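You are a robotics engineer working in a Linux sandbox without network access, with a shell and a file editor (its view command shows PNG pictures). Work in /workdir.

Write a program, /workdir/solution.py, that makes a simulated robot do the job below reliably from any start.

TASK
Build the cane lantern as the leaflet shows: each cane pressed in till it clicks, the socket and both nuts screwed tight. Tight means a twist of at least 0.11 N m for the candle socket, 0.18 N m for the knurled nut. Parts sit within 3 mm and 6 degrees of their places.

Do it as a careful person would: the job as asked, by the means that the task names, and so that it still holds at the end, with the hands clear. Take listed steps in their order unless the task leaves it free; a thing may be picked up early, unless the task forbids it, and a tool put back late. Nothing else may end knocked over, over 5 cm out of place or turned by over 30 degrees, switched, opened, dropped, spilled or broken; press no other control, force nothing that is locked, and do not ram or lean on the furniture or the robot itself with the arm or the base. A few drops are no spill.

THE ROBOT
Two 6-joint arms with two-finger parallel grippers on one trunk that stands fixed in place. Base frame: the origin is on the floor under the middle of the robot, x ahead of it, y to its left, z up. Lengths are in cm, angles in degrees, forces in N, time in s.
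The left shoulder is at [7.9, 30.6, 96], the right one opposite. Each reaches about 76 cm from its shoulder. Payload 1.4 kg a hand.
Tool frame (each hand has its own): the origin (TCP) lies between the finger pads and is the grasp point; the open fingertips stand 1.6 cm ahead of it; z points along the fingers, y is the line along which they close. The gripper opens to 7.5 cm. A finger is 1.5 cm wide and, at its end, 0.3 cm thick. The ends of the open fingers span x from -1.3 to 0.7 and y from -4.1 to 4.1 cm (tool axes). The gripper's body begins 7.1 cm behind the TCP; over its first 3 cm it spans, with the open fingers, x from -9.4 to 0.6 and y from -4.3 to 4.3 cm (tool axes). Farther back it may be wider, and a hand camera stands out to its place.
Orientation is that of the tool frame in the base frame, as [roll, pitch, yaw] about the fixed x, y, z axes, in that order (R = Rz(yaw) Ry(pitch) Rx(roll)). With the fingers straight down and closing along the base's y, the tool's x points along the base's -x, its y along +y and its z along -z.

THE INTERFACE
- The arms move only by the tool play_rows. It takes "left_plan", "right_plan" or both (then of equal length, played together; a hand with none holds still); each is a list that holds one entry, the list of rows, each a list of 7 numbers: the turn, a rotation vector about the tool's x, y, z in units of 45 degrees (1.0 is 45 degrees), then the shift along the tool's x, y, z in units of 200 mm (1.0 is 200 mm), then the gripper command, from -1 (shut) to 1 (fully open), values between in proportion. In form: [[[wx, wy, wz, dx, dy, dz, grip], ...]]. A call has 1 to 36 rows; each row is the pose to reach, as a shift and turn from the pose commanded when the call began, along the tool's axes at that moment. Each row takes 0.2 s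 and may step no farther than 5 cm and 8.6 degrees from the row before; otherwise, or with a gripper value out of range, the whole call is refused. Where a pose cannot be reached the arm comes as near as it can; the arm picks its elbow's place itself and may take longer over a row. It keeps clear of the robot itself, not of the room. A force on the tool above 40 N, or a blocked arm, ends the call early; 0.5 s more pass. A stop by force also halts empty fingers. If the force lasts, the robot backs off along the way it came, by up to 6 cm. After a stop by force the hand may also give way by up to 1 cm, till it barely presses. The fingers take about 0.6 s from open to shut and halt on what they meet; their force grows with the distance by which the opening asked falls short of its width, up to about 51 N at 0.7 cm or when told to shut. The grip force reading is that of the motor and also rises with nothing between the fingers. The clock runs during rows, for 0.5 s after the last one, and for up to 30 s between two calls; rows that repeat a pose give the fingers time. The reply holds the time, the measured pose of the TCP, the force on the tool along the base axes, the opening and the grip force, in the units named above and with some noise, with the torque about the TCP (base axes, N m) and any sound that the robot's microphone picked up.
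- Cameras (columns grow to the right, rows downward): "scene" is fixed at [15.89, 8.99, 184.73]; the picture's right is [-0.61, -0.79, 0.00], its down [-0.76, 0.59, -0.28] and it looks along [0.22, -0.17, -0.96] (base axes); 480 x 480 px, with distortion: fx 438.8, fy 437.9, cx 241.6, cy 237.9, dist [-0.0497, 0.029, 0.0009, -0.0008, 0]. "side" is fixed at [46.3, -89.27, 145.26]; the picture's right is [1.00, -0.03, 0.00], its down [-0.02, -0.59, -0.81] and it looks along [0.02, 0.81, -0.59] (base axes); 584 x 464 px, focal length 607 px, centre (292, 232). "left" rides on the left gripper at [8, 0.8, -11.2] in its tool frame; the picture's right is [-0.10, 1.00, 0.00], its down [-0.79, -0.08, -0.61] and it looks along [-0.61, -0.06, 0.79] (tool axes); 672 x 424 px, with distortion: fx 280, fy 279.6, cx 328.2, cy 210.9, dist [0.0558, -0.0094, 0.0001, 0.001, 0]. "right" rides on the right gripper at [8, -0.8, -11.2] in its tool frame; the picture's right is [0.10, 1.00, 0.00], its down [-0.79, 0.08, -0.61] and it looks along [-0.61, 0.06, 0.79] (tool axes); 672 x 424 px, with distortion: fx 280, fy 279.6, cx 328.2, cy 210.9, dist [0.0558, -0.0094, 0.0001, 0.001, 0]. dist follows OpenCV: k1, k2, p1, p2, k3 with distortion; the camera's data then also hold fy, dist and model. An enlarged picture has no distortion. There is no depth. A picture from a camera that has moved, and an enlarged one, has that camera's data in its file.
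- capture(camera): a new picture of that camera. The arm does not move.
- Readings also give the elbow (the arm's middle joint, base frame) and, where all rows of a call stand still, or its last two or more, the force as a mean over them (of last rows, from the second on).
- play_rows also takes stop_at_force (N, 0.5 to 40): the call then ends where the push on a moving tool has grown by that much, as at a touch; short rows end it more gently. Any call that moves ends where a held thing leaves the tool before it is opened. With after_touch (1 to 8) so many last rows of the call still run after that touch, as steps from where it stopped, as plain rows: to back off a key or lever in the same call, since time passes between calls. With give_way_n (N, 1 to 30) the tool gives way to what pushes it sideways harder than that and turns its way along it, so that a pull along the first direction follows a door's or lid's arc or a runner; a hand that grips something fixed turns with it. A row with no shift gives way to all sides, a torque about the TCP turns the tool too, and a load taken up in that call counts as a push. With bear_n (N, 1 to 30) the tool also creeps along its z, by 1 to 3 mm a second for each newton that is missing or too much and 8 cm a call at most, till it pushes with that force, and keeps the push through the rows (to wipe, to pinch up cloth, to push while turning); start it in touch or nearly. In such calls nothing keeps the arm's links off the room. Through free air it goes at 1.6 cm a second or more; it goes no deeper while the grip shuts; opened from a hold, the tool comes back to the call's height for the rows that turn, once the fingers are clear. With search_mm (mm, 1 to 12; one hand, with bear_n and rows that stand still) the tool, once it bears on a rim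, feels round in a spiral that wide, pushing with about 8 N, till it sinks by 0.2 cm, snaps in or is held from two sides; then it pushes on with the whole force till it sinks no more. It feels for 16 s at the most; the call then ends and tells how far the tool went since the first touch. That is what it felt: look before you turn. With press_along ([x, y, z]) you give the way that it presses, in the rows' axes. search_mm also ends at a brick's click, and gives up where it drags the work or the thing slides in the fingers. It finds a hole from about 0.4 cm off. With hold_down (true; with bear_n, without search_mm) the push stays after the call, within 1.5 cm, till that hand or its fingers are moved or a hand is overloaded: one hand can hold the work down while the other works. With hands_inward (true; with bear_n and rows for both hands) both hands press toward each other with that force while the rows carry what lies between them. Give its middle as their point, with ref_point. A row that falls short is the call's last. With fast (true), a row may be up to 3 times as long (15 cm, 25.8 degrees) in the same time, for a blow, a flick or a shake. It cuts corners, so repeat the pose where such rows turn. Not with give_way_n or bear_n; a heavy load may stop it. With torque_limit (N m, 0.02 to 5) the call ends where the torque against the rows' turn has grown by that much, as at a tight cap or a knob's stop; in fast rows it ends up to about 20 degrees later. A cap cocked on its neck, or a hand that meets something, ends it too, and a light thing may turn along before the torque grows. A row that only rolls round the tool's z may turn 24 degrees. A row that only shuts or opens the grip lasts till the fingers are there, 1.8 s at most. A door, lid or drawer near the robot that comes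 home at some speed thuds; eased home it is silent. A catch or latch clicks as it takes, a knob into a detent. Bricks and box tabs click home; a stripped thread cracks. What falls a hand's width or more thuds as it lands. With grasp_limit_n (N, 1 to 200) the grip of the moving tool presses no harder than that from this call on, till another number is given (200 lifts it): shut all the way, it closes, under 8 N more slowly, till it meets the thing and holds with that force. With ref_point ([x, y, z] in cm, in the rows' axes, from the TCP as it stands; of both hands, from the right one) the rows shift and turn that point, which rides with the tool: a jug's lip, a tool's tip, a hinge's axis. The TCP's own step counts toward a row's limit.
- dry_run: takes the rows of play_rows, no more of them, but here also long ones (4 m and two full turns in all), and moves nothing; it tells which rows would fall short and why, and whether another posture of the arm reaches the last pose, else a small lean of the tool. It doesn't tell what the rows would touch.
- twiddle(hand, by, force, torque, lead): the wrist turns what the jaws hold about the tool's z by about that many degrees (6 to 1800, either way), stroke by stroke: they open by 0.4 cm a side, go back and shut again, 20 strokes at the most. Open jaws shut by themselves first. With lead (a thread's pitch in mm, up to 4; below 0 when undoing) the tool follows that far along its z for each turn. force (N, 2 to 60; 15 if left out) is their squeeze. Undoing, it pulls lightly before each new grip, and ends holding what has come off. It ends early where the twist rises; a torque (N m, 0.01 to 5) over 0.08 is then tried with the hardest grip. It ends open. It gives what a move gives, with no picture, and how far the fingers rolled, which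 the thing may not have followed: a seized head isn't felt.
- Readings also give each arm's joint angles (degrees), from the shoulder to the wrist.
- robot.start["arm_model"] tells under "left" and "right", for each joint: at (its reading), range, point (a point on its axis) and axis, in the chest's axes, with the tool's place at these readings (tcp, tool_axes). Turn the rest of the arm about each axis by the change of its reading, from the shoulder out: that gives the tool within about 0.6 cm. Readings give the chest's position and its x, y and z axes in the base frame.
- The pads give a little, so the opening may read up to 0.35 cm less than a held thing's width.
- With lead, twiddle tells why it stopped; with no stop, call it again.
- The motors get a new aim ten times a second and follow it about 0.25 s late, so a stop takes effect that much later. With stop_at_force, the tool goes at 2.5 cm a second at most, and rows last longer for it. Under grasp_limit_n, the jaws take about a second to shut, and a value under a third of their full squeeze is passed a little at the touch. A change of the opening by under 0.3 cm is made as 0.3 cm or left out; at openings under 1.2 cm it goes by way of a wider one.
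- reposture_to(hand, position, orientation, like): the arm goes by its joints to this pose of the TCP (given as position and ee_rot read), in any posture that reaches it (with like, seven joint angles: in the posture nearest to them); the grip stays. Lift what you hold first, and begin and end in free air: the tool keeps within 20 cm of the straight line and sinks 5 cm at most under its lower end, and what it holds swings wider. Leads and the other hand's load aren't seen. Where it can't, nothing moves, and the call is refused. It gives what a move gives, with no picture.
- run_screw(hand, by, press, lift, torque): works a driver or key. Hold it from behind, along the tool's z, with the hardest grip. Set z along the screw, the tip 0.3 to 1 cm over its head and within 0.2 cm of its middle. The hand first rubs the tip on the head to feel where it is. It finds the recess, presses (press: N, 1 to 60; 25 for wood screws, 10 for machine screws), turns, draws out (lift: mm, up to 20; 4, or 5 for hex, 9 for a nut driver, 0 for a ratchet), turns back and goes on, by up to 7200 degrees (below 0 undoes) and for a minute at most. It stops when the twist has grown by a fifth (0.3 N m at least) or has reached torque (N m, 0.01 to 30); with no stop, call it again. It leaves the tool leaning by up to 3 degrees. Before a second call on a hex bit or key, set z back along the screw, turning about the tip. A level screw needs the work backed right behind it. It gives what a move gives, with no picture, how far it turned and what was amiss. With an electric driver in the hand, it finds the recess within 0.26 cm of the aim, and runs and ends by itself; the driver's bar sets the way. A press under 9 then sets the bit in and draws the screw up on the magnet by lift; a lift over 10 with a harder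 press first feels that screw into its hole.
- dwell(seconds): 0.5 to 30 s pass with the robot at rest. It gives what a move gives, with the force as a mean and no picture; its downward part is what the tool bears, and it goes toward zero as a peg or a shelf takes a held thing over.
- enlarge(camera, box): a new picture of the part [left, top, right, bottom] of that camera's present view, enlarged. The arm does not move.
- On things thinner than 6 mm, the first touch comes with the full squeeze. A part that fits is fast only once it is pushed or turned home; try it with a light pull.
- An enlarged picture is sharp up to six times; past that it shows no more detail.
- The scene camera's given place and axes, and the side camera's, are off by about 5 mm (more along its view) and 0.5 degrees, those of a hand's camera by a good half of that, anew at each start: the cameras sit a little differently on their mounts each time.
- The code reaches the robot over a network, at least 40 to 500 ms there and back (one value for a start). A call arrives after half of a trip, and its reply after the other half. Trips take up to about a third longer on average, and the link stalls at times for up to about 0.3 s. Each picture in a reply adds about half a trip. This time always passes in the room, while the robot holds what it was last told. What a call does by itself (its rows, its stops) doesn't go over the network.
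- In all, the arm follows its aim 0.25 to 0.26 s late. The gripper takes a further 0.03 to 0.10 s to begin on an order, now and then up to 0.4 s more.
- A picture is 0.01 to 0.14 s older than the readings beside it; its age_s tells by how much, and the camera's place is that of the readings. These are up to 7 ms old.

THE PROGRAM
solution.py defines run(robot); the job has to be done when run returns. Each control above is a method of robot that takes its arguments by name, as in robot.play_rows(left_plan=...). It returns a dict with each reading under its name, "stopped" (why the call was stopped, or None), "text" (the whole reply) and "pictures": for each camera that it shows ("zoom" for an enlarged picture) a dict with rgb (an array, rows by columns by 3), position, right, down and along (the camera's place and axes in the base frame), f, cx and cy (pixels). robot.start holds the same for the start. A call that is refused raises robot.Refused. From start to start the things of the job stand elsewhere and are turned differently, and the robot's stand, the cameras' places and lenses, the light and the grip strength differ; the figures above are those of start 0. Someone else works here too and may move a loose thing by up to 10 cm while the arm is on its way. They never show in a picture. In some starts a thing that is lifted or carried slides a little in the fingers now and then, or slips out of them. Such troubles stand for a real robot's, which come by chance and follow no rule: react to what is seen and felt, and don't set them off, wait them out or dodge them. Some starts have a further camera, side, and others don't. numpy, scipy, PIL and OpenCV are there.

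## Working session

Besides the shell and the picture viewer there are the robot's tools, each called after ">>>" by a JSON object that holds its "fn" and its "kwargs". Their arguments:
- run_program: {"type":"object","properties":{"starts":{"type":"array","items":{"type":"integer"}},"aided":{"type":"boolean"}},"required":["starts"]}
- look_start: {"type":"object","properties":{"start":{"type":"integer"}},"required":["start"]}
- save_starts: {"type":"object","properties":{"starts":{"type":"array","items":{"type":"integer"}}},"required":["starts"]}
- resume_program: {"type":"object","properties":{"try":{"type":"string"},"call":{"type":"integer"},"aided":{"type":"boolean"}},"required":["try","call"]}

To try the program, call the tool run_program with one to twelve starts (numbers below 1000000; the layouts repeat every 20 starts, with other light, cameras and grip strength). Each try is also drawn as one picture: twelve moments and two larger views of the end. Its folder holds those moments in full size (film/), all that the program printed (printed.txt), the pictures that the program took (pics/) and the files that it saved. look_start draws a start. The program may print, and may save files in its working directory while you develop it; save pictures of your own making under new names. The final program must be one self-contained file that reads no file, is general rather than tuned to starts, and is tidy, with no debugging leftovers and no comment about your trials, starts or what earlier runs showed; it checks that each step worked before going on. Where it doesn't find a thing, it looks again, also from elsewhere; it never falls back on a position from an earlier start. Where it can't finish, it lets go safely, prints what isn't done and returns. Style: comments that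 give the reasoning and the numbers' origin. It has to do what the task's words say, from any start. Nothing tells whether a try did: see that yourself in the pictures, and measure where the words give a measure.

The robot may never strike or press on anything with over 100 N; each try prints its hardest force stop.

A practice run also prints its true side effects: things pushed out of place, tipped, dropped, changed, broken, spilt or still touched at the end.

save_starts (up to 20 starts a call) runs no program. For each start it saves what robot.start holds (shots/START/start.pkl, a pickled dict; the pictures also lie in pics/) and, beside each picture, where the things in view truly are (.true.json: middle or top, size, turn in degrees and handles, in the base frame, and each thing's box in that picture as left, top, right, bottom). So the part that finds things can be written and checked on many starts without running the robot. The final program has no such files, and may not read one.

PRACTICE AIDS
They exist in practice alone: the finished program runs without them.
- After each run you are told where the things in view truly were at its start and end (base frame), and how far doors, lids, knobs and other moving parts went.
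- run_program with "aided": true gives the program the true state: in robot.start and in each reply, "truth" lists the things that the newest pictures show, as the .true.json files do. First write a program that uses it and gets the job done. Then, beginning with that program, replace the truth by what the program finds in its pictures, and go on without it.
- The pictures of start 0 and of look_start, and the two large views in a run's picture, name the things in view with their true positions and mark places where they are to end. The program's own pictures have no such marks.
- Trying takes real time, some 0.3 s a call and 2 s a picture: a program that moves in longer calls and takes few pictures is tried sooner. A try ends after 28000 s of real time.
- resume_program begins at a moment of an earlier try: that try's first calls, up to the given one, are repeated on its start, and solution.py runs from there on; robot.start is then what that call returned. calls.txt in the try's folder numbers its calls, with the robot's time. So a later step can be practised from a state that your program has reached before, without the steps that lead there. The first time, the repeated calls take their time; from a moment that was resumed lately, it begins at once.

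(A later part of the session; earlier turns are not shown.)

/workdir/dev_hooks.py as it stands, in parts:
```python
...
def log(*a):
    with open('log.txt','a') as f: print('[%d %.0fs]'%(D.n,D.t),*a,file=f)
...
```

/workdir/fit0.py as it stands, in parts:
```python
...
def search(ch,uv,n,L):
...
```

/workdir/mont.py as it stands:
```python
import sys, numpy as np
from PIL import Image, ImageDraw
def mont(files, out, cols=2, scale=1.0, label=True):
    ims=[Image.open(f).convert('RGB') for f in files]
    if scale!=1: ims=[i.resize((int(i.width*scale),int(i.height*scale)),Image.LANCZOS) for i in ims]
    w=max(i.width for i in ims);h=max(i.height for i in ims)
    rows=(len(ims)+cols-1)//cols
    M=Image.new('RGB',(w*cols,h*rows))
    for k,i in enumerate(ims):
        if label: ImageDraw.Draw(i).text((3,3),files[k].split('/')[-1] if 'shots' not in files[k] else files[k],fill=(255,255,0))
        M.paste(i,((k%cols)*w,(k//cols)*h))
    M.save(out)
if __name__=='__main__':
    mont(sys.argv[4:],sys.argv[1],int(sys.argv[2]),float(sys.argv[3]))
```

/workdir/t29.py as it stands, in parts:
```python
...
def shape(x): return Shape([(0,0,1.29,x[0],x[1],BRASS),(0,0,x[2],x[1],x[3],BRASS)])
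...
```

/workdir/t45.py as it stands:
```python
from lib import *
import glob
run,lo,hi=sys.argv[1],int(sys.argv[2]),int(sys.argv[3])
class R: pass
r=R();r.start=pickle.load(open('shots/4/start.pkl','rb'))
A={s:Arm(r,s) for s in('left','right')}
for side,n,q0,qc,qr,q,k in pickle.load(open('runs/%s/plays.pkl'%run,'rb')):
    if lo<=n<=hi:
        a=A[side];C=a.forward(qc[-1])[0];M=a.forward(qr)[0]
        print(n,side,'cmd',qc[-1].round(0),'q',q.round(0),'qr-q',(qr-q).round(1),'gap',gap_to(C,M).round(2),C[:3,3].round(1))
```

```bash
cd /workdir; grep -E "press (9|1[0-9]|2[0-9]) |snap|sink cane|approach> .* cane|look_in_hand cane" runs/044_start114/log.txt | cut -c1-150 | head -48; python3 - <<'EOF'
import glob,re,collections
for d in sorted(glob.glob('/workdir/runs/04[04]_start*')):
    L=open(d+'/log.txt').read().split('\n');o=[]
    for i,l in enumerate(L):
        if "'heard': 'snap" in l or 'snap,' in l:
            m=re.search(r'press (\d+) .*F \[.*, ([-\d.]+)\]',L[i+1]);o.append('%s/%.0f'%(m[1],float(m[2])) if m else '?')
    print(d[-12:],*o)
EOF
```

```text
[412 674s] approach> right cane 13 [ 44.96 -37.61  82.86] heading -67 lean 10
[425 697s]   look_in_hand cane 13 sup 1.00 [ 40.95 -22.12  77.11] yaw 29.9 tilt 0.5 pinch [ 0.21 -0.01  1.66] mid -0.01 TRUE [39.8, -23.1] z[77.1, 85.
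[440 715s]   sink cane 13 -0.01
[441 717s]   press 9 z 74.63 miss [-0.06 -0.04 -0.1  -0.04  0.17  0.24] F [-0.5, 1.1, 10.5]
[442 719s]    play_rows {'heard': 'snap'}
[442 719s]   press 13 z 74.63 miss [-0.13 -0.04 -0.2  -0.07  0.3   0.23] F [-2.8, -0.9, 13.5]
[446 724s] approach> right cane 12 [ 49.62 -38.02  82.86] heading -51 lean 10
[460 746s]   look_in_hand cane 12 sup 1.00 [ 47.41 -22.09  77.11] yaw 67.2 tilt 0.6 pinch [ 0.01 -0.    1.59] mid -0.01 TRUE [46.3, -23.2] z[77.2, 85.
[477 766s]   sink cane 12 0.03
[478 768s]   press 9 z 74.61 miss [-0.13 -0.02 -0.06  0.19  0.32  0.22] F [-2.4, -0.1, 8.2]
[479 770s]    play_rows {'heard': 'snap'}
[479 770s]   press 13 z 74.61 miss [-0.19  0.01 -0.19  0.08  0.39  0.1 ] F [-1.8, -1.1, 11.9]
[483 775s] approach> right cane 11 [ 53.44 -37.79  82.86] heading -65 lean 10
[496 798s]   look_in_hand cane 11 sup 1.00 [ 52.42 -21.87  77.06] yaw 119.7 tilt 0.6 pinch [0.14 0.   1.58] mid -0.00 TRUE [51.3, -23.2] z[77.2, 85.4]
[510 812s]   sink cane 11 0.06
[511 814s]   press 9 z 74.61 miss [-0.04 -0.03 -0.04 -0.18 -0.01  0.01] F [-2.7, -0.8, 9.4]
[512 816s]    play_rows {'heard': 'snap'}
[512 816s]   press 13 z 74.61 miss [-0.11  0.   -0.14 -0.11  0.07 -0.07] F [0.1, 0.1, 17.4]
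[516 821s] approach> right cane 10 [ 57.05 -37.68  82.89] heading -43 lean 20
[529 843s]   look_in_hand cane 10 sup 1.00 [ 47.29 -23.7   77.23] yaw 75.1 tilt 1.6 pinch [0.19 0.   1.48] mid 0.00 TRUE [46.1, -24.8] z[77.3, 85.5] y
[543 857s]   sink cane 10 0.12
[544 860s]   press 9 z 74.60 miss [-0.05 -0.05  0.03 -0.22 -0.08 -0.38] F [-1.3, -0.3, 10.1]
[545 861s]    play_rows {'heard': 'snap'}
[545 861s]   press 13 z 74.60 miss [-0.15 -0.09 -0.09 -0.32  0.09 -0.48] F [0.1, -1.0, 13.5]
[549 867s] approach> right cane 9 [ 60.72 -37.61  82.86] heading -43 lean 30
[562 889s]   look_in_hand cane 9 sup 1.00 [ 47.63 -24.7   77.15] yaw 82.2 tilt 1.6 pinch [ 0.3  -0.    1.62] mid -0.00 TRUE [46.4, -25.8] z[77.2, 85.4
[576 902s]   sink cane 9 0.17
[577 905s]   press 9 z 74.53 miss [-0.13 -0.09  0.11 -0.21  0.16 -0.21] F [-1.8, -1.4, 12.1]
[578 907s]    play_rows {'heard': 'snap'}
[578 907s]   press 13 z 74.53 miss [-0.26 -0.17 -0.   -0.33  0.31 -0.31] F [-1.9, -1.2, 15.5]
[582 913s] approach> right cane 8 [ 64.15 -37.69  82.81] heading -6 lean 38
[595 934s]   look_in_hand cane 8 sup 0.99 [ 51.19 -21.07  77.01] yaw 67.2 tilt 0.5 pinch [ 0.45 -0.01  1.63] mid -0.01 TRUE [46.5, -15.6] z[74.6, 82.8
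[610 950s]   sink cane 8 1.50
[620 962s]   sink cane 8 1.50
[627 972s]   sink cane 8 1.51
[638 985s]   sink cane 8 0.35
[639 987s]   press 9 z 74.50 miss [ 0.25  0.12  0.28  0.23 -0.41 -0.15] F [-0.1, -0.5, 12.1]
[640 989s]   press 13 z 74.50 miss [ 0.24  0.15  0.23  0.32 -0.46 -0.14] F [-1.8, -0.9, 15.2]
[641 991s]   press 16 z 74.50 miss [ 0.13  0.15  0.18  0.36 -0.21 -0.16] F [-0.3, -0.4, 16.9]
[642 992s]   press 19 z 74.50 miss [ 0.05  0.12  0.1   0.31 -0.09 -0.2 ] F [-1.5, -1.6, 18.7]
[643 994s]   press 23 z 74.50 miss [-0.38 -0.08 -0.39 -0.04  0.68 -0.36] F [-1.4, -0.4, 22.1]
[644 996s]   press 28 z 74.50 miss [-0.47 -0.2  -0.48 -0.13  0.91 -0.44] F [-0.5, -0.7, 25.4]
/040_start81 16/13 13/11 13/10 13/14 16/15 13/14 13/13 13/12 16/16 16/16 13/12 13/14
/040_start83 16/14 16/16 16/19 16/17 16/16 13/13 16/16 16/15 13/13 16/13 13/13 13/14
/040_start84
/040_start85 16/14 13/13 16/15 16/16 13/14 13/14 16/16 13/12 13/6 16/16 13/14 16/15
/040_start87 16/15 13/15 13/14 16/21 13/13 16/14 16/16 13/14 13/15 16/16 16/17 16/18
/040_start88
/040_start89 16/14 16/13 16/14 16/15 16/15 13/14 13/13 13/12 13/16 13/13 13/12 13/15
/040_start90 13/14 13/12 13/9 16/15 13/14 13/15 16/16 13/15 13/15 13/12 13/14 13/12
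/040_start92 16/16 13/12 16/16 16/14 13/12 13/14 16/16 13/13 16/17 16/16 13/12 16/16
/040_start95 13/12 13/13 13/17 16/15 13/14 13/14 16/15 16/15 16/14 16/15 13/13 16/15
/040_start97 13/13 13/15 13/13 16/17 13/13 13/14 16/14 13/14 16/15 16/15 13/13 13/14
/040_start99 16/15 13/14 13/14 16/16 13/13 13/14 16/15 16/16 16/15 16/15 16/17 16/14
044_start100 13/13 13/14 13/15 13/14 13/13 13/14 13/16 16/17 13/13 13/18 13/13 13/15
044_start102 13/13 13/14 13/13 13/14 13/14 13/13 16/16 16/16 13/15 16/16 13/15 16/15
044_start104 13/14 13/14 13/16 13/14 16/15 13/15 16/16 16/15 16/15 16/15 16/15 16/15
044_start106 16/15 16/15 16/19 16/16 13/14 13/14 13/14 13/13 16/15 13/13 16/17 13/12
044_start107 16/14 16/16 13/13 13/9 13/12 16/15 13/13 13/17 16/16 13/13 13/14 13/14
044_start108 16/15 13/12 16/13 16/16 16/15 13/14 9/11 13/13 13/14 16/16 13/14 13/14
044_start111 16/15 13/12 13/14 13/15 13/13 13/14 13/14 16/16 13/14 13/13 13/13 16/20
044_start113 13/14 13/12 16/17 13/12 16/14 16/16 16/15 13/14 13/14 16/14 16/16 13/14
044_start114 13/14 13/12 13/17 13/14 13/16
044_start115 13/13 16/16 13/13 13/13 13/13 16/16 16/16 16/17 16/16 16/15 16/8 16/11
044_start116 16/15 13/13 13/13 13/14 13/13 13/16 13/14 13/13 13/13 13/14 13/13 13/12
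044_start118 13/13 13/13 13/13 16/16 13/15 13/13 16/15 16/16 13/14 16/15 13/14 13/15
```

```bash
cd /workdir; ls runs/044_start114/film | tail -5; python3 mont.py tmp/m.png 3 0.9 runs/044_start114/f0595_137.jpg runs/044_start114/f0595_138.jpg runs/044_start114/f0602_143.jpg; grep -E "^\[(58[2-9]|59[0-2]) " runs/044_start114/log.txt | cut -c1-170; python3 t45.py 044_start114 636 646
```

```text
07_456s.png
08_624s.png
09_772s.png
10_902s.png
11_1014s.png
[582 913s]   after cane 9 TRUE [43.9, -16.4] z[74.6, 82.8] yaw -10.0 tilt 0 TRUE [43.4, -10.2] z[74.0, 84.0] yaw 43.0 tilt 0
[582 913s] CHECKPOINT 10 call 582
[582 913s] === STEP 11 cane 6
[582 913s] approach> right cane 8 [ 64.15 -37.69  82.81] heading -6 lean 38
[585 919s]    fit f0585_136.jpg r9.9 sup 1.00 n 91 step [-0.45  0.09 -0.28 -0.2   0.09 -0.09]
[585 919s]   spot right rack [ 54.81 -38.    73.79] yaw 1.9 tilt 0.2 
[587 922s]   steer z 83.72 miss [ 0.22 -0.06  0.17 -0.05 -0.65  0.09]
[588 923s]   steer z 82.72 miss [-0.01 -0.02 -0.11 -0.01 -0.04  0.09]
[589 924s]   steer z 82.12 miss [-0.03 -0.   -0.04 -0.01 -0.03  0.09]
[590 925s]   steer z 81.72 miss [-0.02  0.06 -0.02 -0.01  0.08  0.19]
[591 926s]   grip (0, 200) width 0.74
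[592 928s] lower_into> right cane 8 [ 41.76 -15.61  82.81] heading 60 lean 38
[592 928s]   stand_off shift [ 9.   -6.   -0.37] low 3.0
[592 928s]    carry cane 8 top 4.9 to [ 50.81 -21.51]
636 right cmd [ 14.  20. 125.  10.  64. -40.] q [ 14.  20. 124.  11.  64. -40.] qr-q [ 0.  -0.   0.  -0.1 -0.   0.1] gap [ 0.16  0.13  0.53  0.23 -0.43  0.13] [ 40.9 -16.6  81.5]
637 right cmd [ 14.  21. 125.  12.  64. -40.] q [ 14.  20. 124.  10.  64. -40.] qr-q [ 0.1 -0.1  0.1 -0.2  0.1  0.1] gap [ 1.13  0.58  1.08  1.61 -2.82  0.17] [ 40.  -17.1  80.9]
638 right cmd [ 14.  21. 125.  13.  65. -40.] q [ 14.  20. 124.  10.  64. -40.] qr-q [-0.   0.   0.1 -0.   0.  -0.1] gap [ 1.79  0.84  1.66  2.54 -4.45  0.29] [ 39.3 -17.4  80.3]
639 right cmd [ 14.  23. 126.  14.  66. -40.] q [ 14.  20. 124.  10.  63. -40.] qr-q [ 0.1 -0.1 -0.  -0.   0.1  0.1] gap [ 3.19  1.55  2.96  4.44 -7.32  0.6 ] [ 38.  -18.   78.9]
640 right cmd [ 14.  24. 127.  15.  67. -40.] q [ 14.  20. 124.  10.  63. -40.] qr-q [-0. -0.  0.  0. -0. -0.] gap [  4.57   2.22   3.9    6.35 -10.38   0.84] [ 36.7 -18.6  77.9]
641 right cmd [ 14.  24. 127.  16.  68. -40.] q [ 14.  20. 124.  10.  63. -39.] qr-q [-0.  -0.1  0.  -0.  -0.1 -0.1] gap [  5.56   2.72   4.53   7.77 -12.38   0.94] [ 35.6 -19.1  77.2]
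642 right cmd [ 14.  25. 128.  18.  69. -40.] q [ 14.  20. 124.  10.  63. -39.] qr-q [-0.  -0.   0.  -0.  -0.1 -0. ] gap [  6.57   3.21   5.09   9.11 -14.52   1.  ] [ 34.5 -19.7  76.6]
643 right cmd [ 14.  26. 129.  19.  70. -40.] q [ 14.  20. 125.  10.  64. -39.] qr-q [ 0.  -0.   0.1 -0.1  0.   0. ] gap [  7.7    3.74   5.36  10.63 -16.75   0.91] [ 33.  -20.3  75.8]
644 right cmd [ 14.  27. 130.  21.  71. -40.] q [ 13.  21. 125.  10.  64. -40.] qr-q [ 0.  -0.1  0.1 -0.1  0.   0.1] gap [  9.51   4.51   6.07  12.88 -20.25   0.81] [ 31.2 -21.2  75. ]
645 right cmd [ 14.  20. 124.  10.  64. -40.] q [ 14.  20. 124.   9.  63. -40.] qr-q [-0.  -0.   0.1 -0.1 -0.1  0. ] gap [ 0.27  0.28  0.37  1.09 -0.94  0.13] [ 41.  -16.5  81.5]
646 right cmd [ 14.  20. 124.  10.  64. -40.] q [ 14.  20. 124.   9.  63. -40.] qr-q [-0.  -0.   0.1 -0.1 -0.1  0. ] gap [ 0.27  0.28  0.37  1.09 -0.94  0.13] [ 41.  -16.5  81.5]
```

View /workdir/tmp/m.png

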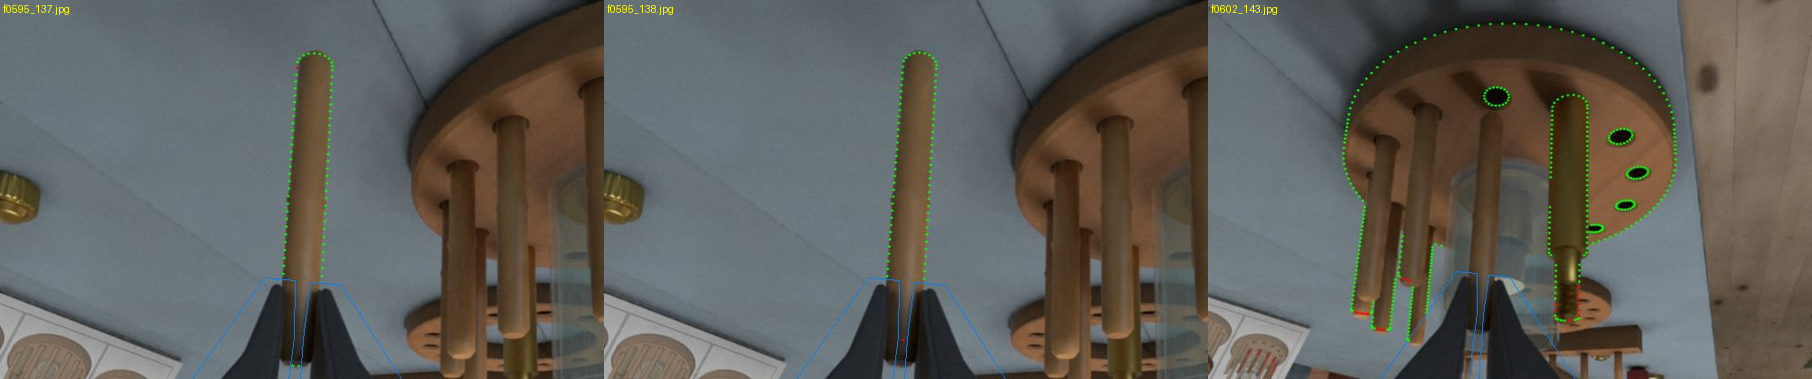

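```bash
cd /workdir; w(){ L=runs/044_start$1/log.txt; n=$(grep -n "^\[$2 " $L|head -1|cut -d: -f1); sed -n "$((n-$3)),$((n+$4))p" $L| grep -v " fit f" |cut -c1-${5:-200}; }; w 116 1111 18 40 230; echo =====; w 118 828 14 22 200
```

```text
[1092 2103s]   steer z 83.93 miss [ 0.01  0.05  0.11 -0.08 -0.39  0.2 ]
[1093 2105s]   grip (4.0,) width 4.03
[1095 2107s]   after nut 1  TRUE [44.7, -9.9] z[74.0, 84.0] yaw -137.0 tilt 0
[1095 2107s] CHECKPOINT 20 call 1095
[1095 2107s] === STEP 21 starting nut 2
[1098 2121s]   spot nut 2 [76.38 22.34 73.83] yaw -0.0 tilt 0.0 
[1100 2129s]   spot nut 2 [76.6  22.17 73.84] yaw 0.0 tilt 0.0 
[1100 2129s] approach> left nut 2 [75.82 22.49 76.16] heading -22 lean 57
[1103 2165s]   spot nut 2 [76.89 22.39 73.73] yaw 0.0 tilt 0.1 
[1105 2169s]   steer z 77.44 miss [ 0.25 -0.1   0.31  0.05 -0.34  0.21]
[1106 2171s]   steer z 76.44 miss [ 0.2  -0.04  0.34  0.03 -0.55  0.2 ]
[1107 2173s]   steer z 75.84 miss [-0.05 -0.1  -0.24 -0.11  0.45 -0.17]
[1108 2174s]   steer z 75.44 miss [ 0.04 -0.1   0.13  0.03  0.19 -0.22]
[1109 2176s]   grip (0, 30) width 2.39
[1110 2178s]    carry nut 2 top 4.8 to [51.39 12.06]
[1111 2181s]    play_rows {'stopped': 'stopped in row 6 (left hand): the held thing left the tool; the commanded pose is now the measured one', 'stopped in row 6 (left hand)': 'the held thing left the tool; the commanded pose is n
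[1112 2182s] recover> SETBACK Setback('a move was cut short') [('right', None, 4.03, None), ('left', 'nut 2', 0.0, None)] attempt>fit_nut>fit>fetch>shift>set_down>travel>_move>move>run_rows>
[1113 2184s]   grip (0,) width 0.0
[1114 2185s]   grip (4.0,) width 4.0
[1125 2194s]   scene_views
[1126 2194s]   TRUTH foot [44.7, -9.9] z74.0 y-137.0 t0; candle [44.7, -9.9] z77.2 y-15.0 t0; glass [44.6, -9.8] z75.8 y-17.0 t0; ring [44.8, -9.9] z81.6 y-60.0 t0; socket [44.7, -9.9] z75.8 y-129.0 t0
[1126 2194s]   found {'nut 2': (80.5, 28.0)}
[1128 2207s]   spot foot [45.81 -9.81 73.96] yaw 43.9 tilt 0.1 TRUE [44.7, -9.9] z[74.0, 84.0] yaw -137.0 tilt 0
[1131 2222s]   spot nut 2 [80.07 28.13 73.87] yaw 0.0 tilt 0.0 
[1133 2228s]   spot nut 2 [79.99 28.19 73.92] yaw 0.0 tilt 0.0 
[1135 2244s]   spot nut 2 [80.19 28.45 73.88] yaw 0.0 tilt 0.0 
[1137 2252s]   spot nut 2 [79.97 28.03 73.91] yaw 0.0 tilt 0.0 
[1139 2267s]   spot nut 2 [80.14 28.41 73.84] yaw 0.0 tilt 0.0 
[1139 2267s] recover> SETBACK Setback('the nut 2 cannot be brought to its place') [('right', None, 4.03, None), ('left', None, 4.0, None)] attempt>fit_nut>fit>fetch>
[1142 2284s]   spot foot [45.8  -9.79 73.98] yaw 43.8 tilt 0.1 TRUE [44.7, -9.9] z[74.0, 84.0] yaw -137.0 tilt 0
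[1145 2298s]   spot nut 2 [79.99 28.21 73.88] yaw 0.0 tilt 0.0 
[1147 2305s]   spot nut 2 [79.97 28.07 73.93] yaw 0.0 tilt 0.0 
[1149 2320s]   spot nut 2 [80.14 28.38 73.87] yaw 0.0 tilt 0.0 
[1151 2328s]   spot nut 2 [79.97 28.06 73.94] yaw 0.0 tilt 0.0 
[1153 2344s]   spot nut 2 [80.14 28.4  73.87] yaw 0.0 tilt 0.0 
[1153 2344s] recover> SETBACK Setback('the nut 2 cannot be brought to its place') [('right', None, 4.03, None), ('left', None, 4.0, None)] attempt>fit_nut>fit>fetch>
[1156 2360s]   spot foot [45.81 -9.82 73.95] yaw 43.8 tilt 0.0 TRUE [44.7, -9.9] z[74.0, 84.0] yaw -137.0 tilt 0
[1159 2375s]   spot nut 2 [80.03 28.2  73.88] yaw 0.0 tilt 0.0 
[1161 2382s]   spot nut 2 [79.99 28.09 73.85] yaw 0.0 tilt 0.0 
[1163 2397s]   spot nut 2 [80.18 28.36 73.87] yaw 0.0 tilt 0.0 
=====
[813 1434s] === STEP 19 starting nut 1
[815 1440s]   spot nut 1 [58.8  32.12 74.15] yaw -0.0 tilt 0.0 
[817 1448s]   spot nut 1 [58.82 31.99 74.14] yaw -0.0 tilt 0.0 
[817 1448s] approach> left nut 1 [58.47 31.99 76.31] heading -0 lean 20
[820 1457s]   spot nut 1 [58.7 32.2 74. ] yaw 0.0 tilt 0.0 
[822 1460s]   steer z 77.22 miss [ 0.16  0.07  0.22  0.21 -0.34  0.27]
[823 1462s]   steer z 76.22 miss [ 0.05  0.01 -0.01  0.11 -0.26 -0.16]
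[824 1463s]   steer z 75.62 miss [-0.07  0.07  0.02  0.11 -0.15 -0.06]
[825 1464s]   steer z 75.22 miss [-0.03 -0.04 -0.09  0.1   0.14 -0.16]
[826 1466s]   grip (0, 30) width 2.51
[827 1467s]    carry nut 1 top 2.2 to [37.98 12.15]
[828 1470s]    play_rows {'stopped': 'stopped in row 8 (left hand): the held thing left the tool; the commanded pose is now the measured one', 'stopped in row 8 (left hand)': 'the held thing left the 
[829 1471s] recover> SETBACK Setback('a move was cut short') [('right', None, 2.24, None), ('left', 'nut 1', 0.0, None)] attempt>fit_nut>fit>fetch>shift>set_down>travel>_move>move>run_rows>
[830 1472s]   grip (0,) width 0.0
[831 1474s]   grip (4.0,) width 3.99
[842 1481s]   scene_views
[843 1481s]   TRUTH foot [43.5, -3.4] z74.0 y-91.0 t0; candle [43.5, -3.4] z77.2 y140.0 t0; glass [43.5, -3.4] z75.8 y87.0 t0; ring [43.5, -3.4] z81.6 y-117.0 t0; socket [43.5, -3.4] z75.8 y-74.0 t0
[843 1481s]   found {'nut 1': (56.0, 25.8), 'nut 2': (76.1, 34.1)}
[845 1492s]   spot foot [43.76 -3.13 74.19] yaw 89.5 tilt 0.0 TRUE [43.5, -3.4] z[74.0, 84.0] yaw -91.0 tilt 0
[848 1506s]   spot nut 1 [55.97 25.84 74.03] yaw 0.0 tilt 0.0 
[850 1514s]   spot nut 1 [55.97 25.84 74.04] yaw 0.0 tilt 0.0 
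[850 1514s] approach> left nut 1 [55.8  25.86 76.28] heading -7 lean 10
[853 1523s]   spot nut 1 [55.9  25.77 74.15] yaw 0.0 tilt 0.0 
[855 1526s]   steer z 77.29 miss [ 0.06  0.02  0.05 -0.16 -0.26 -0.16]
[856 1527s]   steer z 76.29 miss [-0.02  0.04  0.08 -0.16 -0.25 -0.06]
[857 1529s]   steer z 75.69 miss [-0.02  0.01 -0.03 -0.14 -0.05 -0.06]
[858 1530s]   steer z 75.29 miss [ 0.09 -0.    0.06 -0.16 -0.24 -0.07]
[859 1532s]   grip (0, 30) width 2.47
[860 1534s]    carry nut 1 top 2.2 to [38.19 11.99]
```

```bash
cd /workdir; L=runs/044_start104/log.txt; awk -F'[][ ]' '$2>=1305 && $2<=1440' $L | grep -vE " fit f|stops so far': '1, the hardest at 40 N'\}$|TRUTH| sink | press |carry" | cut -c1-190 | head -90
```

```text
[1307 2361s]   spot nut 2 [51.95 57.35 74.24] yaw -0.0 tilt 0.0 
[1309 2368s]   spot nut 2 [51.92 57.49 74.27] yaw -0.0 tilt 0.0 
[1309 2368s] approach> left nut 2 [52.1  56.8  76.02] heading -255 lean 45
[1312 2382s]   spot nut 2 [52.12 57.4  74.22] yaw -0.0 tilt 0.0 
[1314 2385s]   steer z 77.52 miss [-0.07 -0.04  0.01 -0.08 -0.33 -0.07]
[1315 2387s]   steer z 76.52 miss [-0.17 -0.13 -0.17 -0.19  0.02 -0.13]
[1316 2388s]   steer z 75.92 miss [ 0.04 -0.1   0.01 -0.14 -0.12 -0.16]
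[1317 2389s]   steer z 75.52 miss [ 0.06  0.08  0.11 -0.06 -0.4  -0.04]
[1318 2391s]   grip (0, 30) width 2.47
[1320 2396s]    play_rows {'stopped': 'stopped in row 4 (left hand): the held thing left the tool; the commanded pose is now the measured one', 'stopped in row 4 (left hand)': 'the held thin
[1321 2397s] recover> SETBACK Setback('a move was cut short') [('right', None, 4.01, None), ('left', 'nut 2', 0.0, None)] attempt>fit_nut>fit>fetch>shift>set_down>travel>_move>move>run_rows>
[1322 2398s]   grip (0,) width 0.0
[1323 2399s]   grip (4.0,) width 4.01
[1334 2405s]   scene_views
[1335 2405s]   found {'nut 2': (54.7, 57.0)}
[1337 2417s]   spot foot [36.8  -0.65 74.18] yaw 36.4 tilt 0.2 TRUE [37.7, -1.6] z[74.0, 84.0] yaw 35.0 tilt 0
[1340 2429s]   spot nut 2 [53.87 58.   74.2 ] yaw -0.0 tilt 0.0 
[1342 2436s]   spot nut 2 [53.84 58.06 74.24] yaw -0.0 tilt 0.0 
[1344 2454s]   spot nut 2 [53.85 57.89 74.24] yaw -0.0 tilt 0.0 
[1346 2462s]   spot nut 2 [53.8  57.98 74.19] yaw -0.0 tilt 0.0 
[1348 2481s]   spot nut 2 [53.91 57.79 74.27] yaw -0.0 tilt 0.0 
[1348 2481s] recover> SETBACK Setback('the nut 2 cannot be brought to its place') [('right', None, 4.01, None), ('left', None, 4.01, None)] attempt>fit_nut>fit>fetch>
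[1351 2497s]   spot foot [36.78 -0.61 74.19] yaw 36.4 tilt 0.2 TRUE [37.7, -1.6] z[74.0, 84.0] yaw 35.0 tilt 0
[1354 2508s]   spot nut 2 [53.82 57.93 74.2 ] yaw -0.0 tilt 0.0 
[1356 2516s]   spot nut 2 [53.78 58.02 74.22] yaw -0.0 tilt 0.0 
[1358 2536s]   spot nut 2 [53.89 57.82 74.3 ] yaw -0.0 tilt 0.0 
[1360 2544s]   spot nut 2 [53.83 57.96 74.22] yaw -0.0 tilt 0.0 
[1360 2544s] approach> left nut 2 [52.98 56.67 76.02] heading -255 lean 45
[1363 2569s]   spot nut 2 [54.15 57.98 74.29] yaw -0.0 tilt 0.0 
[1365 2573s]    play_rows {'stopped': 'stopped in row 3 (left hand): the force on the tool passed its limit at 40 N (the readings are from after the stop); the commanded pose is now the meas
[1366 2574s] recover> SETBACK Setback('a move was cut short') [('right', None, 4.01, None), ('left', 'nut 2', 4.01, None)] attempt>fit_nut>fit>fetch>shift>take>approach>steer>run_rows>
[1367 2575s]   grip (4.0,) width 4.01
[1371 2589s]   spot foot [36.79 -0.61 74.21] yaw 36.5 tilt 0.2 TRUE [37.7, -1.6] z[74.0, 84.0] yaw 35.0 tilt 0
[1374 2601s]   spot nut 2 [54.45 58.2  74.25] yaw -0.0 tilt 0.0 
[1376 2608s]   spot nut 2 [54.46 58.26 74.23] yaw -0.0 tilt 0.0 
[1378 2627s]   spot nut 2 [54.54 58.11 74.25] yaw -0.0 tilt 0.0 
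[1380 2635s]   spot nut 2 [54.45 58.21 74.25] yaw -0.0 tilt 0.0 
[1382 2653s]   spot nut 2 [54.55 58.06 74.26] yaw -0.0 tilt 0.0 
[1382 2653s] recover> SETBACK Setback('the nut 2 cannot be brought to its place') [('right', None, 4.01, None), ('left', None, 4.01, None)] attempt>fit_nut>fit>fetch>
[1385 2669s]   spot foot [36.76 -0.59 74.19] yaw 36.5 tilt 0.2 TRUE [37.7, -1.6] z[74.0, 84.0] yaw 35.0 tilt 0
[1388 2681s]   spot nut 2 [54.48 58.17 74.24] yaw -0.0 tilt 0.0 
[1390 2689s]   spot nut 2 [54.5  58.18 74.24] yaw -0.0 tilt 0.0 
[1392 2706s]   spot nut 2 [54.56 58.05 74.27] yaw -0.0 tilt 0.0 
[1394 2714s]   spot nut 2 [54.5  58.07 74.23] yaw -0.0 tilt 0.0 
[1394 2714s] approach> left nut 2 [53.65 56.79 76.02] heading -255 lean 45
[1397 2738s]   spot nut 2 [55.11 58.3  74.4 ] yaw -0.0 tilt 0.1 
[1397 2738s] recover> SETBACK Setback('the nut 2 has shifted, so its grasp is planned anew') [('right', None, 4.01, None), ('left', None, 4.01, None)] attempt>fit_nut>fit>fetch>shift>take>ap
[1400 2751s]   spot foot [36.77 -0.63 74.19] yaw 36.5 tilt 0.3 TRUE [37.7, -1.6] z[74.0, 84.0] yaw 35.0 tilt 0
[1403 2762s]   spot nut 2 [54.74 58.31 74.22] yaw -0.0 tilt 0.0 
[1405 2771s]   spot nut 2 [54.59 58.08 74.3 ] yaw -0.0 tilt 0.0 
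[1405 2771s] approach> left nut 2 [54.69 57.32 75.95] heading -263 lean 50
[1408 2785s]   spot nut 2 [54.65 58.14 74.29] yaw -0.0 tilt 0.0 
[1410 2789s]   steer z 77.58 miss [ 0.14 -0.11  0.1  -0.29 -0.41 -0.04]
[1411 2790s]   steer z 76.58 miss [ 0.12 -0.07 -0.01 -0.13 -0.24 -0.01]
[1412 2792s]   steer z 75.98 miss [ 0.11 -0.04  0.07 -0.13 -0.24 -0.11]
[1413 2793s]   steer z 75.58 miss [ 0.02 -0.06 -0.01 -0.14 -0.17 -0.03]
[1414 2795s]   grip (0, 30) width 2.5
[1418 2807s]   look_in_hand nut 2 sup 1.00 [48.32 34.67 75.98] yaw -112.2 tilt 3.4 pinch [ 0.67 -0.02  1.58] mid -0.02 
[1419 2809s]   steer z 75.01 miss [-0.05 -0.05 -0.08 -0.3  -0.39  0.22]
[1420 2810s]   steer z 74.60 miss [-0.04 -0.04 -0.1  -0.03  0.05 -0.06]
[1421 2811s]   steer z 74.28 miss [-0.1  -0.01 -0.09 -0.11  0.18 -0.11]
[1422 2812s]   steer z 73.96 miss [ 0.06  0.01  0.09  0.01 -0.18 -0.1 ]
[1423 2814s]   steer z 73.65 miss [ 0.28  0.05  0.4   0.11 -0.75 -0.1 ]
[1424 2815s]   steer z 73.95 miss [ 0.   -0.    0.1  -0.03 -0.1   0.  ]
[1425 2816s]   grip (4.0,) width 4.01
[1428 2823s]   spot nut 2 [48.57 34.65 73.96] yaw -112.4 tilt 0.0 
[1428 2823s] approach> left nut 2 [48.4  34.63 76.14] heading 8 lean 10
[1431 2835s]   spot nut 2 [48.57 34.66 74.03] yaw -112.4 tilt 0.0 
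[1433 2838s]   steer z 77.18 miss [ 0.18  0.    0.14 -0.17 -0.26  0.1 ]
[1434 2840s]   steer z 76.18 miss [ 0.14  0.01 -0.01 -0.15 -0.36  0.1 ]
[1435 2841s]   steer z 75.58 miss [ 0.    0.02 -0.02 -0.09 -0.06  0.01]
[1436 2842s]   steer z 75.18 miss [ 0.   -0.01  0.06 -0.07 -0.25  0.02]
[1437 2844s]   grip (0, 30) width 2.47
[1438 2846s] lower_into> left nut 2 [41.6   2.99 85.14] heading 21 lean 10
[1438 2846s]   stand_off shift [-12.     9.    -8.74] low 3.0
[1440 2852s]   look_in_hand nut 2 sup 1.00 [29.71 12.13 76.85] yaw -98.7 tilt 0.3 pinch [ 0.1  -0.01  1.76] mid -0.02 
```

```bash
cd /workdir; d=runs/044_start104; ls $d/f1363* $d/f1397* $d/f1312*; python3 t45.py 044_start104 1361 1368; ls $d/pics | tail -400 | head -0; python3 - <<'EOF'
import glob,cv2,json,numpy as np
d='/workdir/runs/044_start104/pics/'
L=sorted(glob.glob(d+'*_scene.png'));print(L)
im=cv2.imread(L[-1]);im=cv2.resize(im,None,fx=1.8,fy=1.8,interpolation=cv2.INTER_CUBIC)
b=cv2.imread(glob.glob('/workdir/runs/044_start104/f1363*')[0]);b=cv2.resize(b,None,fx=im.shape[0]/b.shape[0],fy=im.shape[0]/b.shape[0])
cv2.imwrite('/workdir/tmp/m.png',np.hstack([im,b[:im.shape[0]]]))
EOF
```

```text
runs/044_start104/f1312_232.jpg
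runs/044_start104/f1363_244.jpg
runs/044_start104/f1397_256.jpg
1361 left cmd [-20.  65.  31.  75. 132.  81.] q [-20.  63.  33.  74. 132.  81.] qr-q [-0.   0.   0.1 -0.  -0.  -0. ] gap [-0.04 -0.17  0.52 -0.05 -0.63 -0.1 ] [54.  55.7 88.3]
1362 left cmd [-20.  70.  41.  59. 132.  81.] q [-20.  72.  40.  59. 132.  81.] qr-q [ 0.  -0.2  0.4 -0.3 -0.1 -0. ] gap [ 0.08 -0.08 -0.67 -0.38  0.09 -0.03] [54.9 56.2 79. ]
1364 left cmd [-20.  81.  18.  71. 132.  80.] q [-20.  78.  22.  68. 132.  81.] qr-q [ 0.  -0.5  1.  -0.6  0.   0. ] gap [ 0.68  0.01  1.43  0.61 -2.46  0.09] [56.2 56.8 79.3]
1366 left cmd [-20.  81.  23.  67. 132.  80.] q [-19.  78.  29.  67. 134.  81.] qr-q [ 0.  -0.   0.1 -0.1  0.1  0. ] gap [-1.1  -0.62  0.27  1.23  3.02 -0.14] [56.2 56.8 77.8]
1367 left cmd [-19.  78.  27.  68. 134.  81.] q [-19.  78.  27.  67. 134.  81.] qr-q [ 0.  -0.1  0.1 -0.1  0.1  0. ] gap [ 0.25  0.11  0.71  0.31 -0.81 -0.04] [55.3 56.2 78.4]
1368 left cmd [-19.  74.  28.  71. 134.  81.] q [-19.  75.  27.  72. 134.  81.] qr-q [-0.   0.2 -0.3  0.2  0.   0.1] gap [-0.44 -0.15 -1.02 -0.6   1.67 -0.06] [55.1 56.1 82.3]
['/workdir/runs/044_start104/pics/000_scene.png', '/workdir/runs/044_start104/pics/004_scene.png', '/workdir/runs/044_start104/pics/135_scene.png', '/workdir/runs/044_start104/pics/1394_scene.png', '/workdir/runs/044_start104/pics/1403_scene.png', '/workdir/runs/044_start104/pics/144_scene.png']
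```

View /workdir/tmp/m.png

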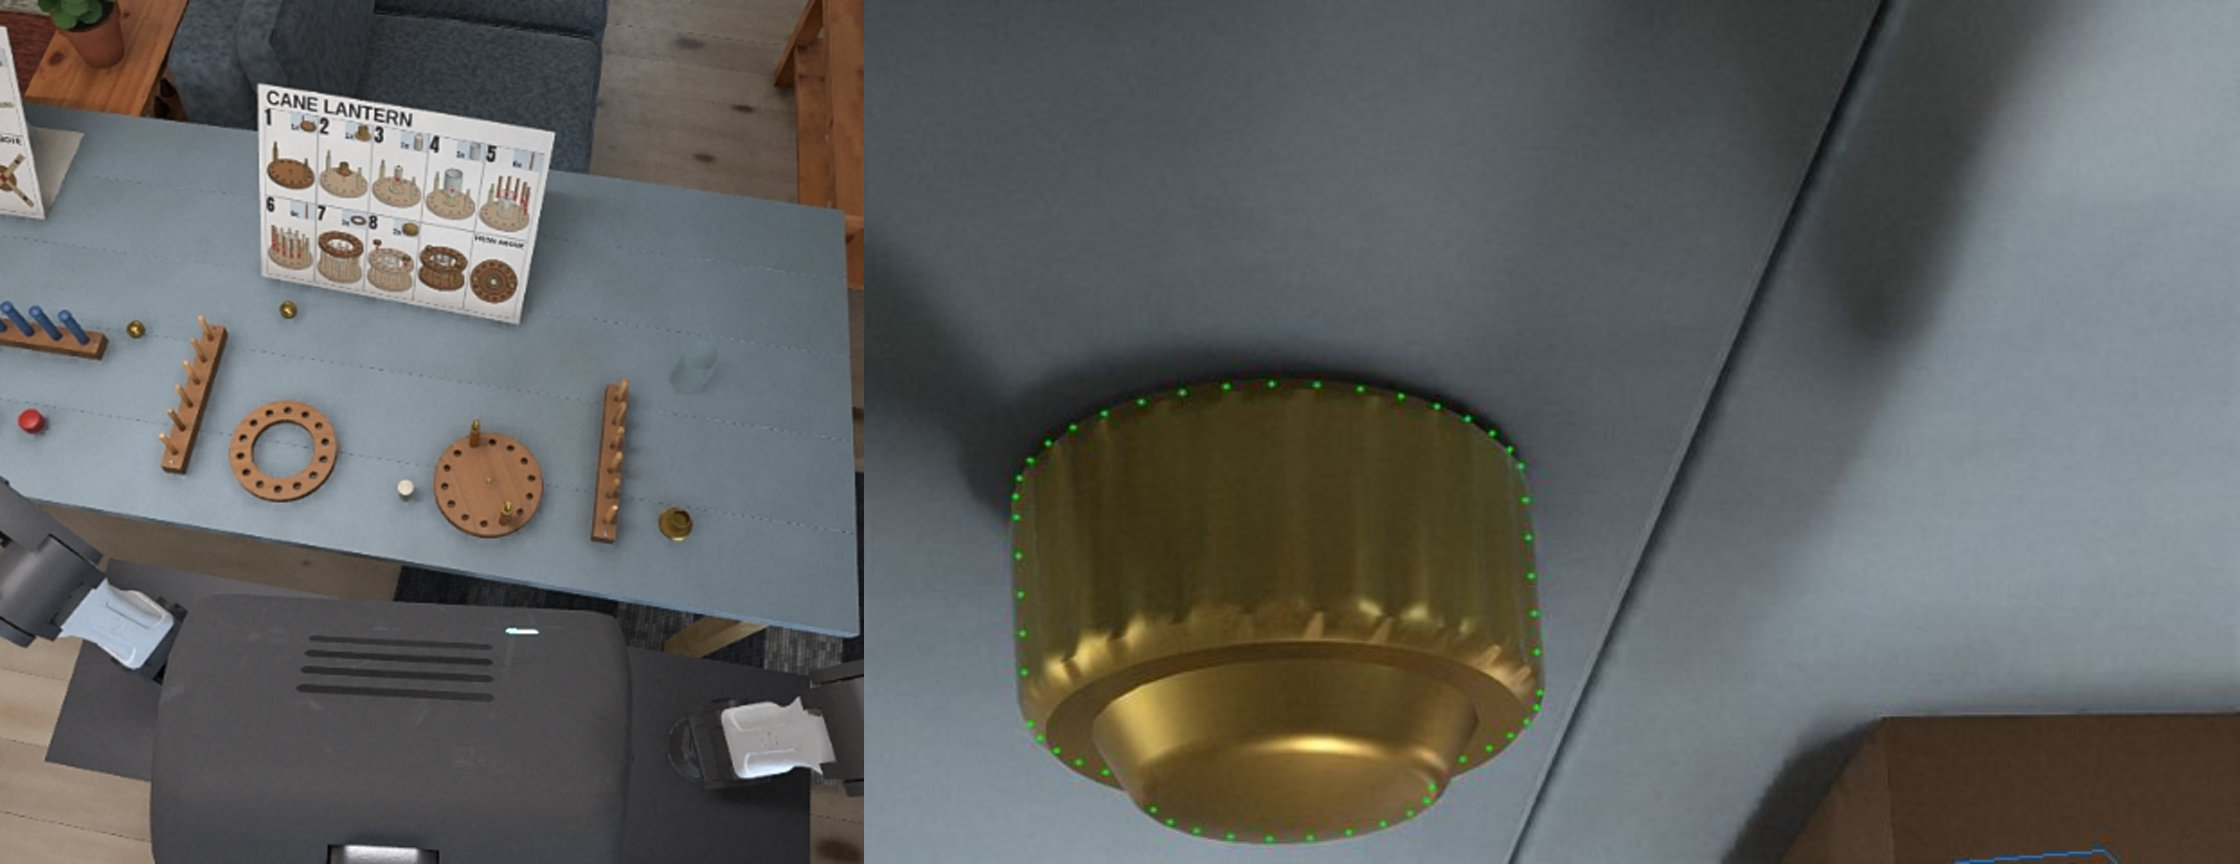

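```bash
cd /workdir; w(){ L=runs/044_start$1/log.txt; n=$(grep -n "^\[$2 " $L|head -1|cut -d: -f1); sed -n "$((n-$3)),$((n+$4))p" $L| grep -v "stops so far': '1, the hardest at 40 N'}$" |cut -c1-${5:-200}; }; w 104 1532 34 8 170; echo =====; w 106 73 14 10 260
```

```text
[1515 3005s]   steer z 85.01 miss [ 0.03  0.07  0.17 -0.16 -0.24  0.1 ]
[1516 3007s]   grip (0, 30) width 2.47
[1517 3011s]   turn z 84.81 0-68 7 lag 0.5 off [ 0.01 -0.14 -0.19] M 0.01
[1518 3015s]   turn z 84.76 68-128 7 lag 0.9 off [-0.08 -0.01 -0.24] M 0.01
[1519 3017s]   steer z 84.76 miss [-0.03  0.06  0.14  0.09 -0.04 -0.18]
[1520 3018s]   grip (4.0,) width 3.96
[1521 3018s]    fit f1521_277.jpg r7.8 sup 0.86 n 205 step [-0.    0.03  0.16 -0.01  0.22  0.  ]
[1521 3018s]   spot foot [36.7  -0.49 74.17] yaw 35.9 tilt 0.2 TRUE [37.7, -1.6] z[74.0, 84.0] yaw 34.0 tilt 0
[1522 3023s]   turn z 85.43 127-0  lag -0.0 off [ 0.08  0.11 -0.04] M -0.01
[1523 3024s]   steer z 84.97 miss [-0.11 -0.09 -0.19 -0.25  0.23 -0.02]
[1524 3026s]   grip (0, 30) width 2.5
[1525 3030s]   turn z 84.84 0-68 7 lag 0.8 off [-0.06  0.01 -0.18] M 0.04
[1526 3033s]   turn z 84.77 68-128 7 lag 0.9 off [-0.11  0.03 -0.25] M 0.11
[1527 3035s]   steer z 84.77 miss [ 0.09 -0.04  0.11  0.14 -0.17 -0.16]
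[1528 3036s]   grip (4.0,) width 3.98
[1529 3036s]    fit f1529_278.jpg r7.8 sup 0.85 n 204 step [-0.01 -0.    0.13 -0.01  0.2   0.16]
[1529 3036s]   spot foot [36.69 -0.49 74.15] yaw 36.1 tilt 0.2 TRUE [37.7, -1.6] z[74.0, 84.0] yaw 35.0 tilt 0
[1530 3042s]   turn z 85.27 127-0  lag -0.3 off [-0.05  0.18 -0.13] M -0.01
[1531 3043s]   steer z 84.91 miss [ 0.01  0.09  0.21  0.12 -0.05 -0.05]
[1532 3045s]   grip (0, 30) width 0.0
[1532 3045s] recover> SETBACK Setback('the fingers missed the nut 2') [('right', 'nut 2', 0.0, None), ('left', None, 3.96, None)] attempt>tighten>
[1533 3048s]   grip (4.0,) width 4.01
[1535 3050s]   after nut 2  TRUE [37.7, -1.6] z[74.0, 84.0] yaw 34.0 tilt 0
[1537 3056s]    fit f1537_279.jpg r7.8 sup 1.00 n 305 step [ 0.01 -0.2   0.19 -0.07  0.24 -0.07]
=====
[58 119s]   discord 2.1 23
[58 119s] CHECKPOINT 00 call 58
[58 119s] === STEP 1 standing the foot ready
[61 132s]    fit f0061_47.jpg r7.8 sup 0.99 n 455 step [-0.01 -0.1  -0.12 -0.04  0.04 -0.04]
[61 132s]   spot foot [ 61.1  -16.01  73.79] yaw 5.0 tilt 0.1 TRUE [60.4, -16.3] z[74.0, 84.0] yaw -175.0 tilt 0
[64 147s]    fit f0064_48.jpg r1.3 sup 0.96 n 48 step [ 0.12 -0.06  0.11  0.    0.01 -0.  ]
[64 147s]   spot nut 1 [35.18  3.11 74.02] yaw -0.0 tilt 0.0 
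[64 147s] approach> left nut 1 [35.18  3.11 75.96] heading -45 lean 0
[67 155s]    fit f0067_49.jpg r1.3 sup 0.94 n 48 step [ 0.04  0.08  0.28 -0.01  0.01 -0.  ]
[67 155s]   spot nut 1 [35.22  3.18 74.19] yaw -0.0 tilt 0.0 
[69 158s]   steer z 77.24 miss [ 0.07 -0.14  0.03 -0.35 -0.16  0.01]
[70 160s]   steer z 76.24 miss [-0.04  0.   -0.06  0.14 -0.09 -0.09]
[71 161s]   steer z 75.64 miss [-0.01 -0.15  0.04  0.07 -0.16 -0.19]
[72 162s]   steer z 75.24 miss [ 0.06 -0.07 -0.03 -0.07 -0.02  0.01]
[73 165s]   grip (0, 30) width 0.0
[73 165s] recover> SETBACK Lost('the nut 1 is not where it was') [('right', None, 7.51, None), ('left', 'nut 1', 0.0, None)] attempt>place_foot><genexpr>>shift>take>close_on>
[74 166s]   grip (4.0,) width 4.01
[85 174s]   scene_views
[86 174s]   TRUTH foot [60.4, -16.3] z74.0 y-175.0 t0; candle [46.0, -14.2] z74.0 y-165.0 t0; glass [39.0, -43.7] z74.0 y-145.0 t0; ring [56.9, 12.3] z74.0 y50.0 t0; socket [39.0, -3.7] z74.0 y-86.0 t0
[86 174s]   found {'ring': (57.4, 12.7), 'socket': (39.3, -3.3), 'nut 1': (40.8, 6.7), 'nut 2': (63.9, 34.3), 'candle': (46.9, -13.8), 'glass': (39.8, -43.6)}
[88 185s]    fit f0088_50.jpg r7.8 sup 0.98 n 453 step [-0.01  0.03 -0.09 -0.03  0.01  0.  ]
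[88 185s]   spot foot [ 61.08 -15.98  73.82] yaw 5.0 tilt 0.0 TRUE [60.4, -16.3] z[74.0, 84.0] yaw -175.0 tilt 0
[90 190s]    fit f0090_51.jpg r2.4 sup 1.00 n 73 step [ 0.39 -0.06  0.12 -0.01 -0.02 -0.  ]
[90 190s]   spot socket [39.7  -3.41 74.03] yaw -0.0 tilt 0.0 TRUE [39.0, -3.7] z[74.0, 77.0] yaw -86.0 tilt 0
[90 190s] approach> right socket [39.7  -3.41 76.81] heading 37 lean 0
```

```bash
cd /workdir; python3 - <<'EOF'
import glob,re
n=0
for d in sorted(glob.glob('runs/0[2-4]*_start*')):
    try: L=open(d+'/log.txt').read().split('\n')
    except: continue
    n+=1
    for i,l in enumerate(L):
        if 'play_rows' in l and 'left the tool' in l:
            s=next((x for x in L[i:i+4] if 'SETBACK' in x),'')
            m=re.findall(r"\('(\w+)', '([\w -]+)', ([\d.]+)",s)
            c=next((x for x in L[i:i-8:-1] if 'carry' in x or 'grip' in x),'')
            t=next((x for x in L[i:i+30] if 'TRUTH' in x),'')
            part=m[0][1].split()[0] if m else '?'
            tt=[x for x in t.split(';') if part in x]
            print(d[5:],l.split(']')[0],m,s.split('attempt>')[-1][-60:-20],'|',c.split(']',1)[-1][:45].strip(),'|',tt[:1],'DONE' if any('ALL DONE' in x for x in L) else 'no')
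print(n)
EOF
```

```text
029_start0 [965 1688s []  | grip (4.0,) width 3.99 | [] no
032_start39 [1386 2429s []  | grip (0, 200) width 2.39 | [] DONE
036_start60 [85 181s [('left', 'ring', '0.0')] place_foot><genexpr>>shift>set_down>t | grip (0, 200) width 3.23 | [' ring [57.5, 7.7] z74.0 y-72.0 t0'] no
036_start60 [523 895s [('right', 'cane 2', '0.0')] fit_cane>lower_into>look_ahead>t | grip (0, 200) width 0.75 | [] no
036_start62 [83 173s [('right', 'nut 2', '0.06')] place_foot><genexpr>>shift>take | grip (0, 30) width 2.5 | [] DONE
036_start78 [916 1737s [('left', 'nut 1', '0.05')] fit_nut>fit>fetch> |  | [] DONE
040_start87 [95 187s [('right', 'foot', '0.0')] place_foot>set_down>travel> | carry foot top 2.0 to [39.15 -3.97] | ['[109 197s]   TRUTH foot [55.4, 0.6] z74.0 y-85.0 t0'] DONE
044_start104 [103 230s [('right', 'socket', '0.0')] fit>lower_into>travel> | carry socket top 10.5 to [51.47 -4.25] | [' socket [36.6, -29.2] z74.0 y-48.0 t0'] DONE
044_start104 [1320 2396s [('left', 'nut 2', '0.0')] fit_nut>fit>fetch>shift>set_down>travel> | carry nut 2 top 12.7 to [47.4  34.57] | [] DONE
044_start113 [78 189s [('left', 'socket', '0.0')] fit>fetch>take>lift> | grip (0, 30) width 2.82 | [' socket [30.1, -8.8] z74.0 y88.0 t0'] DONE
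044_start116 [1111 2181s [('left', 'nut 2', '0.0')] fit_nut>fit>fetch>shift>set_down>travel> | carry nut 2 top 4.8 to [51.39 12.06] | [] no
044_start118 [828 1470s [('left', 'nut 1', '0.0')] fit_nut>fit>fetch>shift>set_down>travel> | carry nut 1 top 2.2 to [37.98 12.15] | [] DONE
94
```

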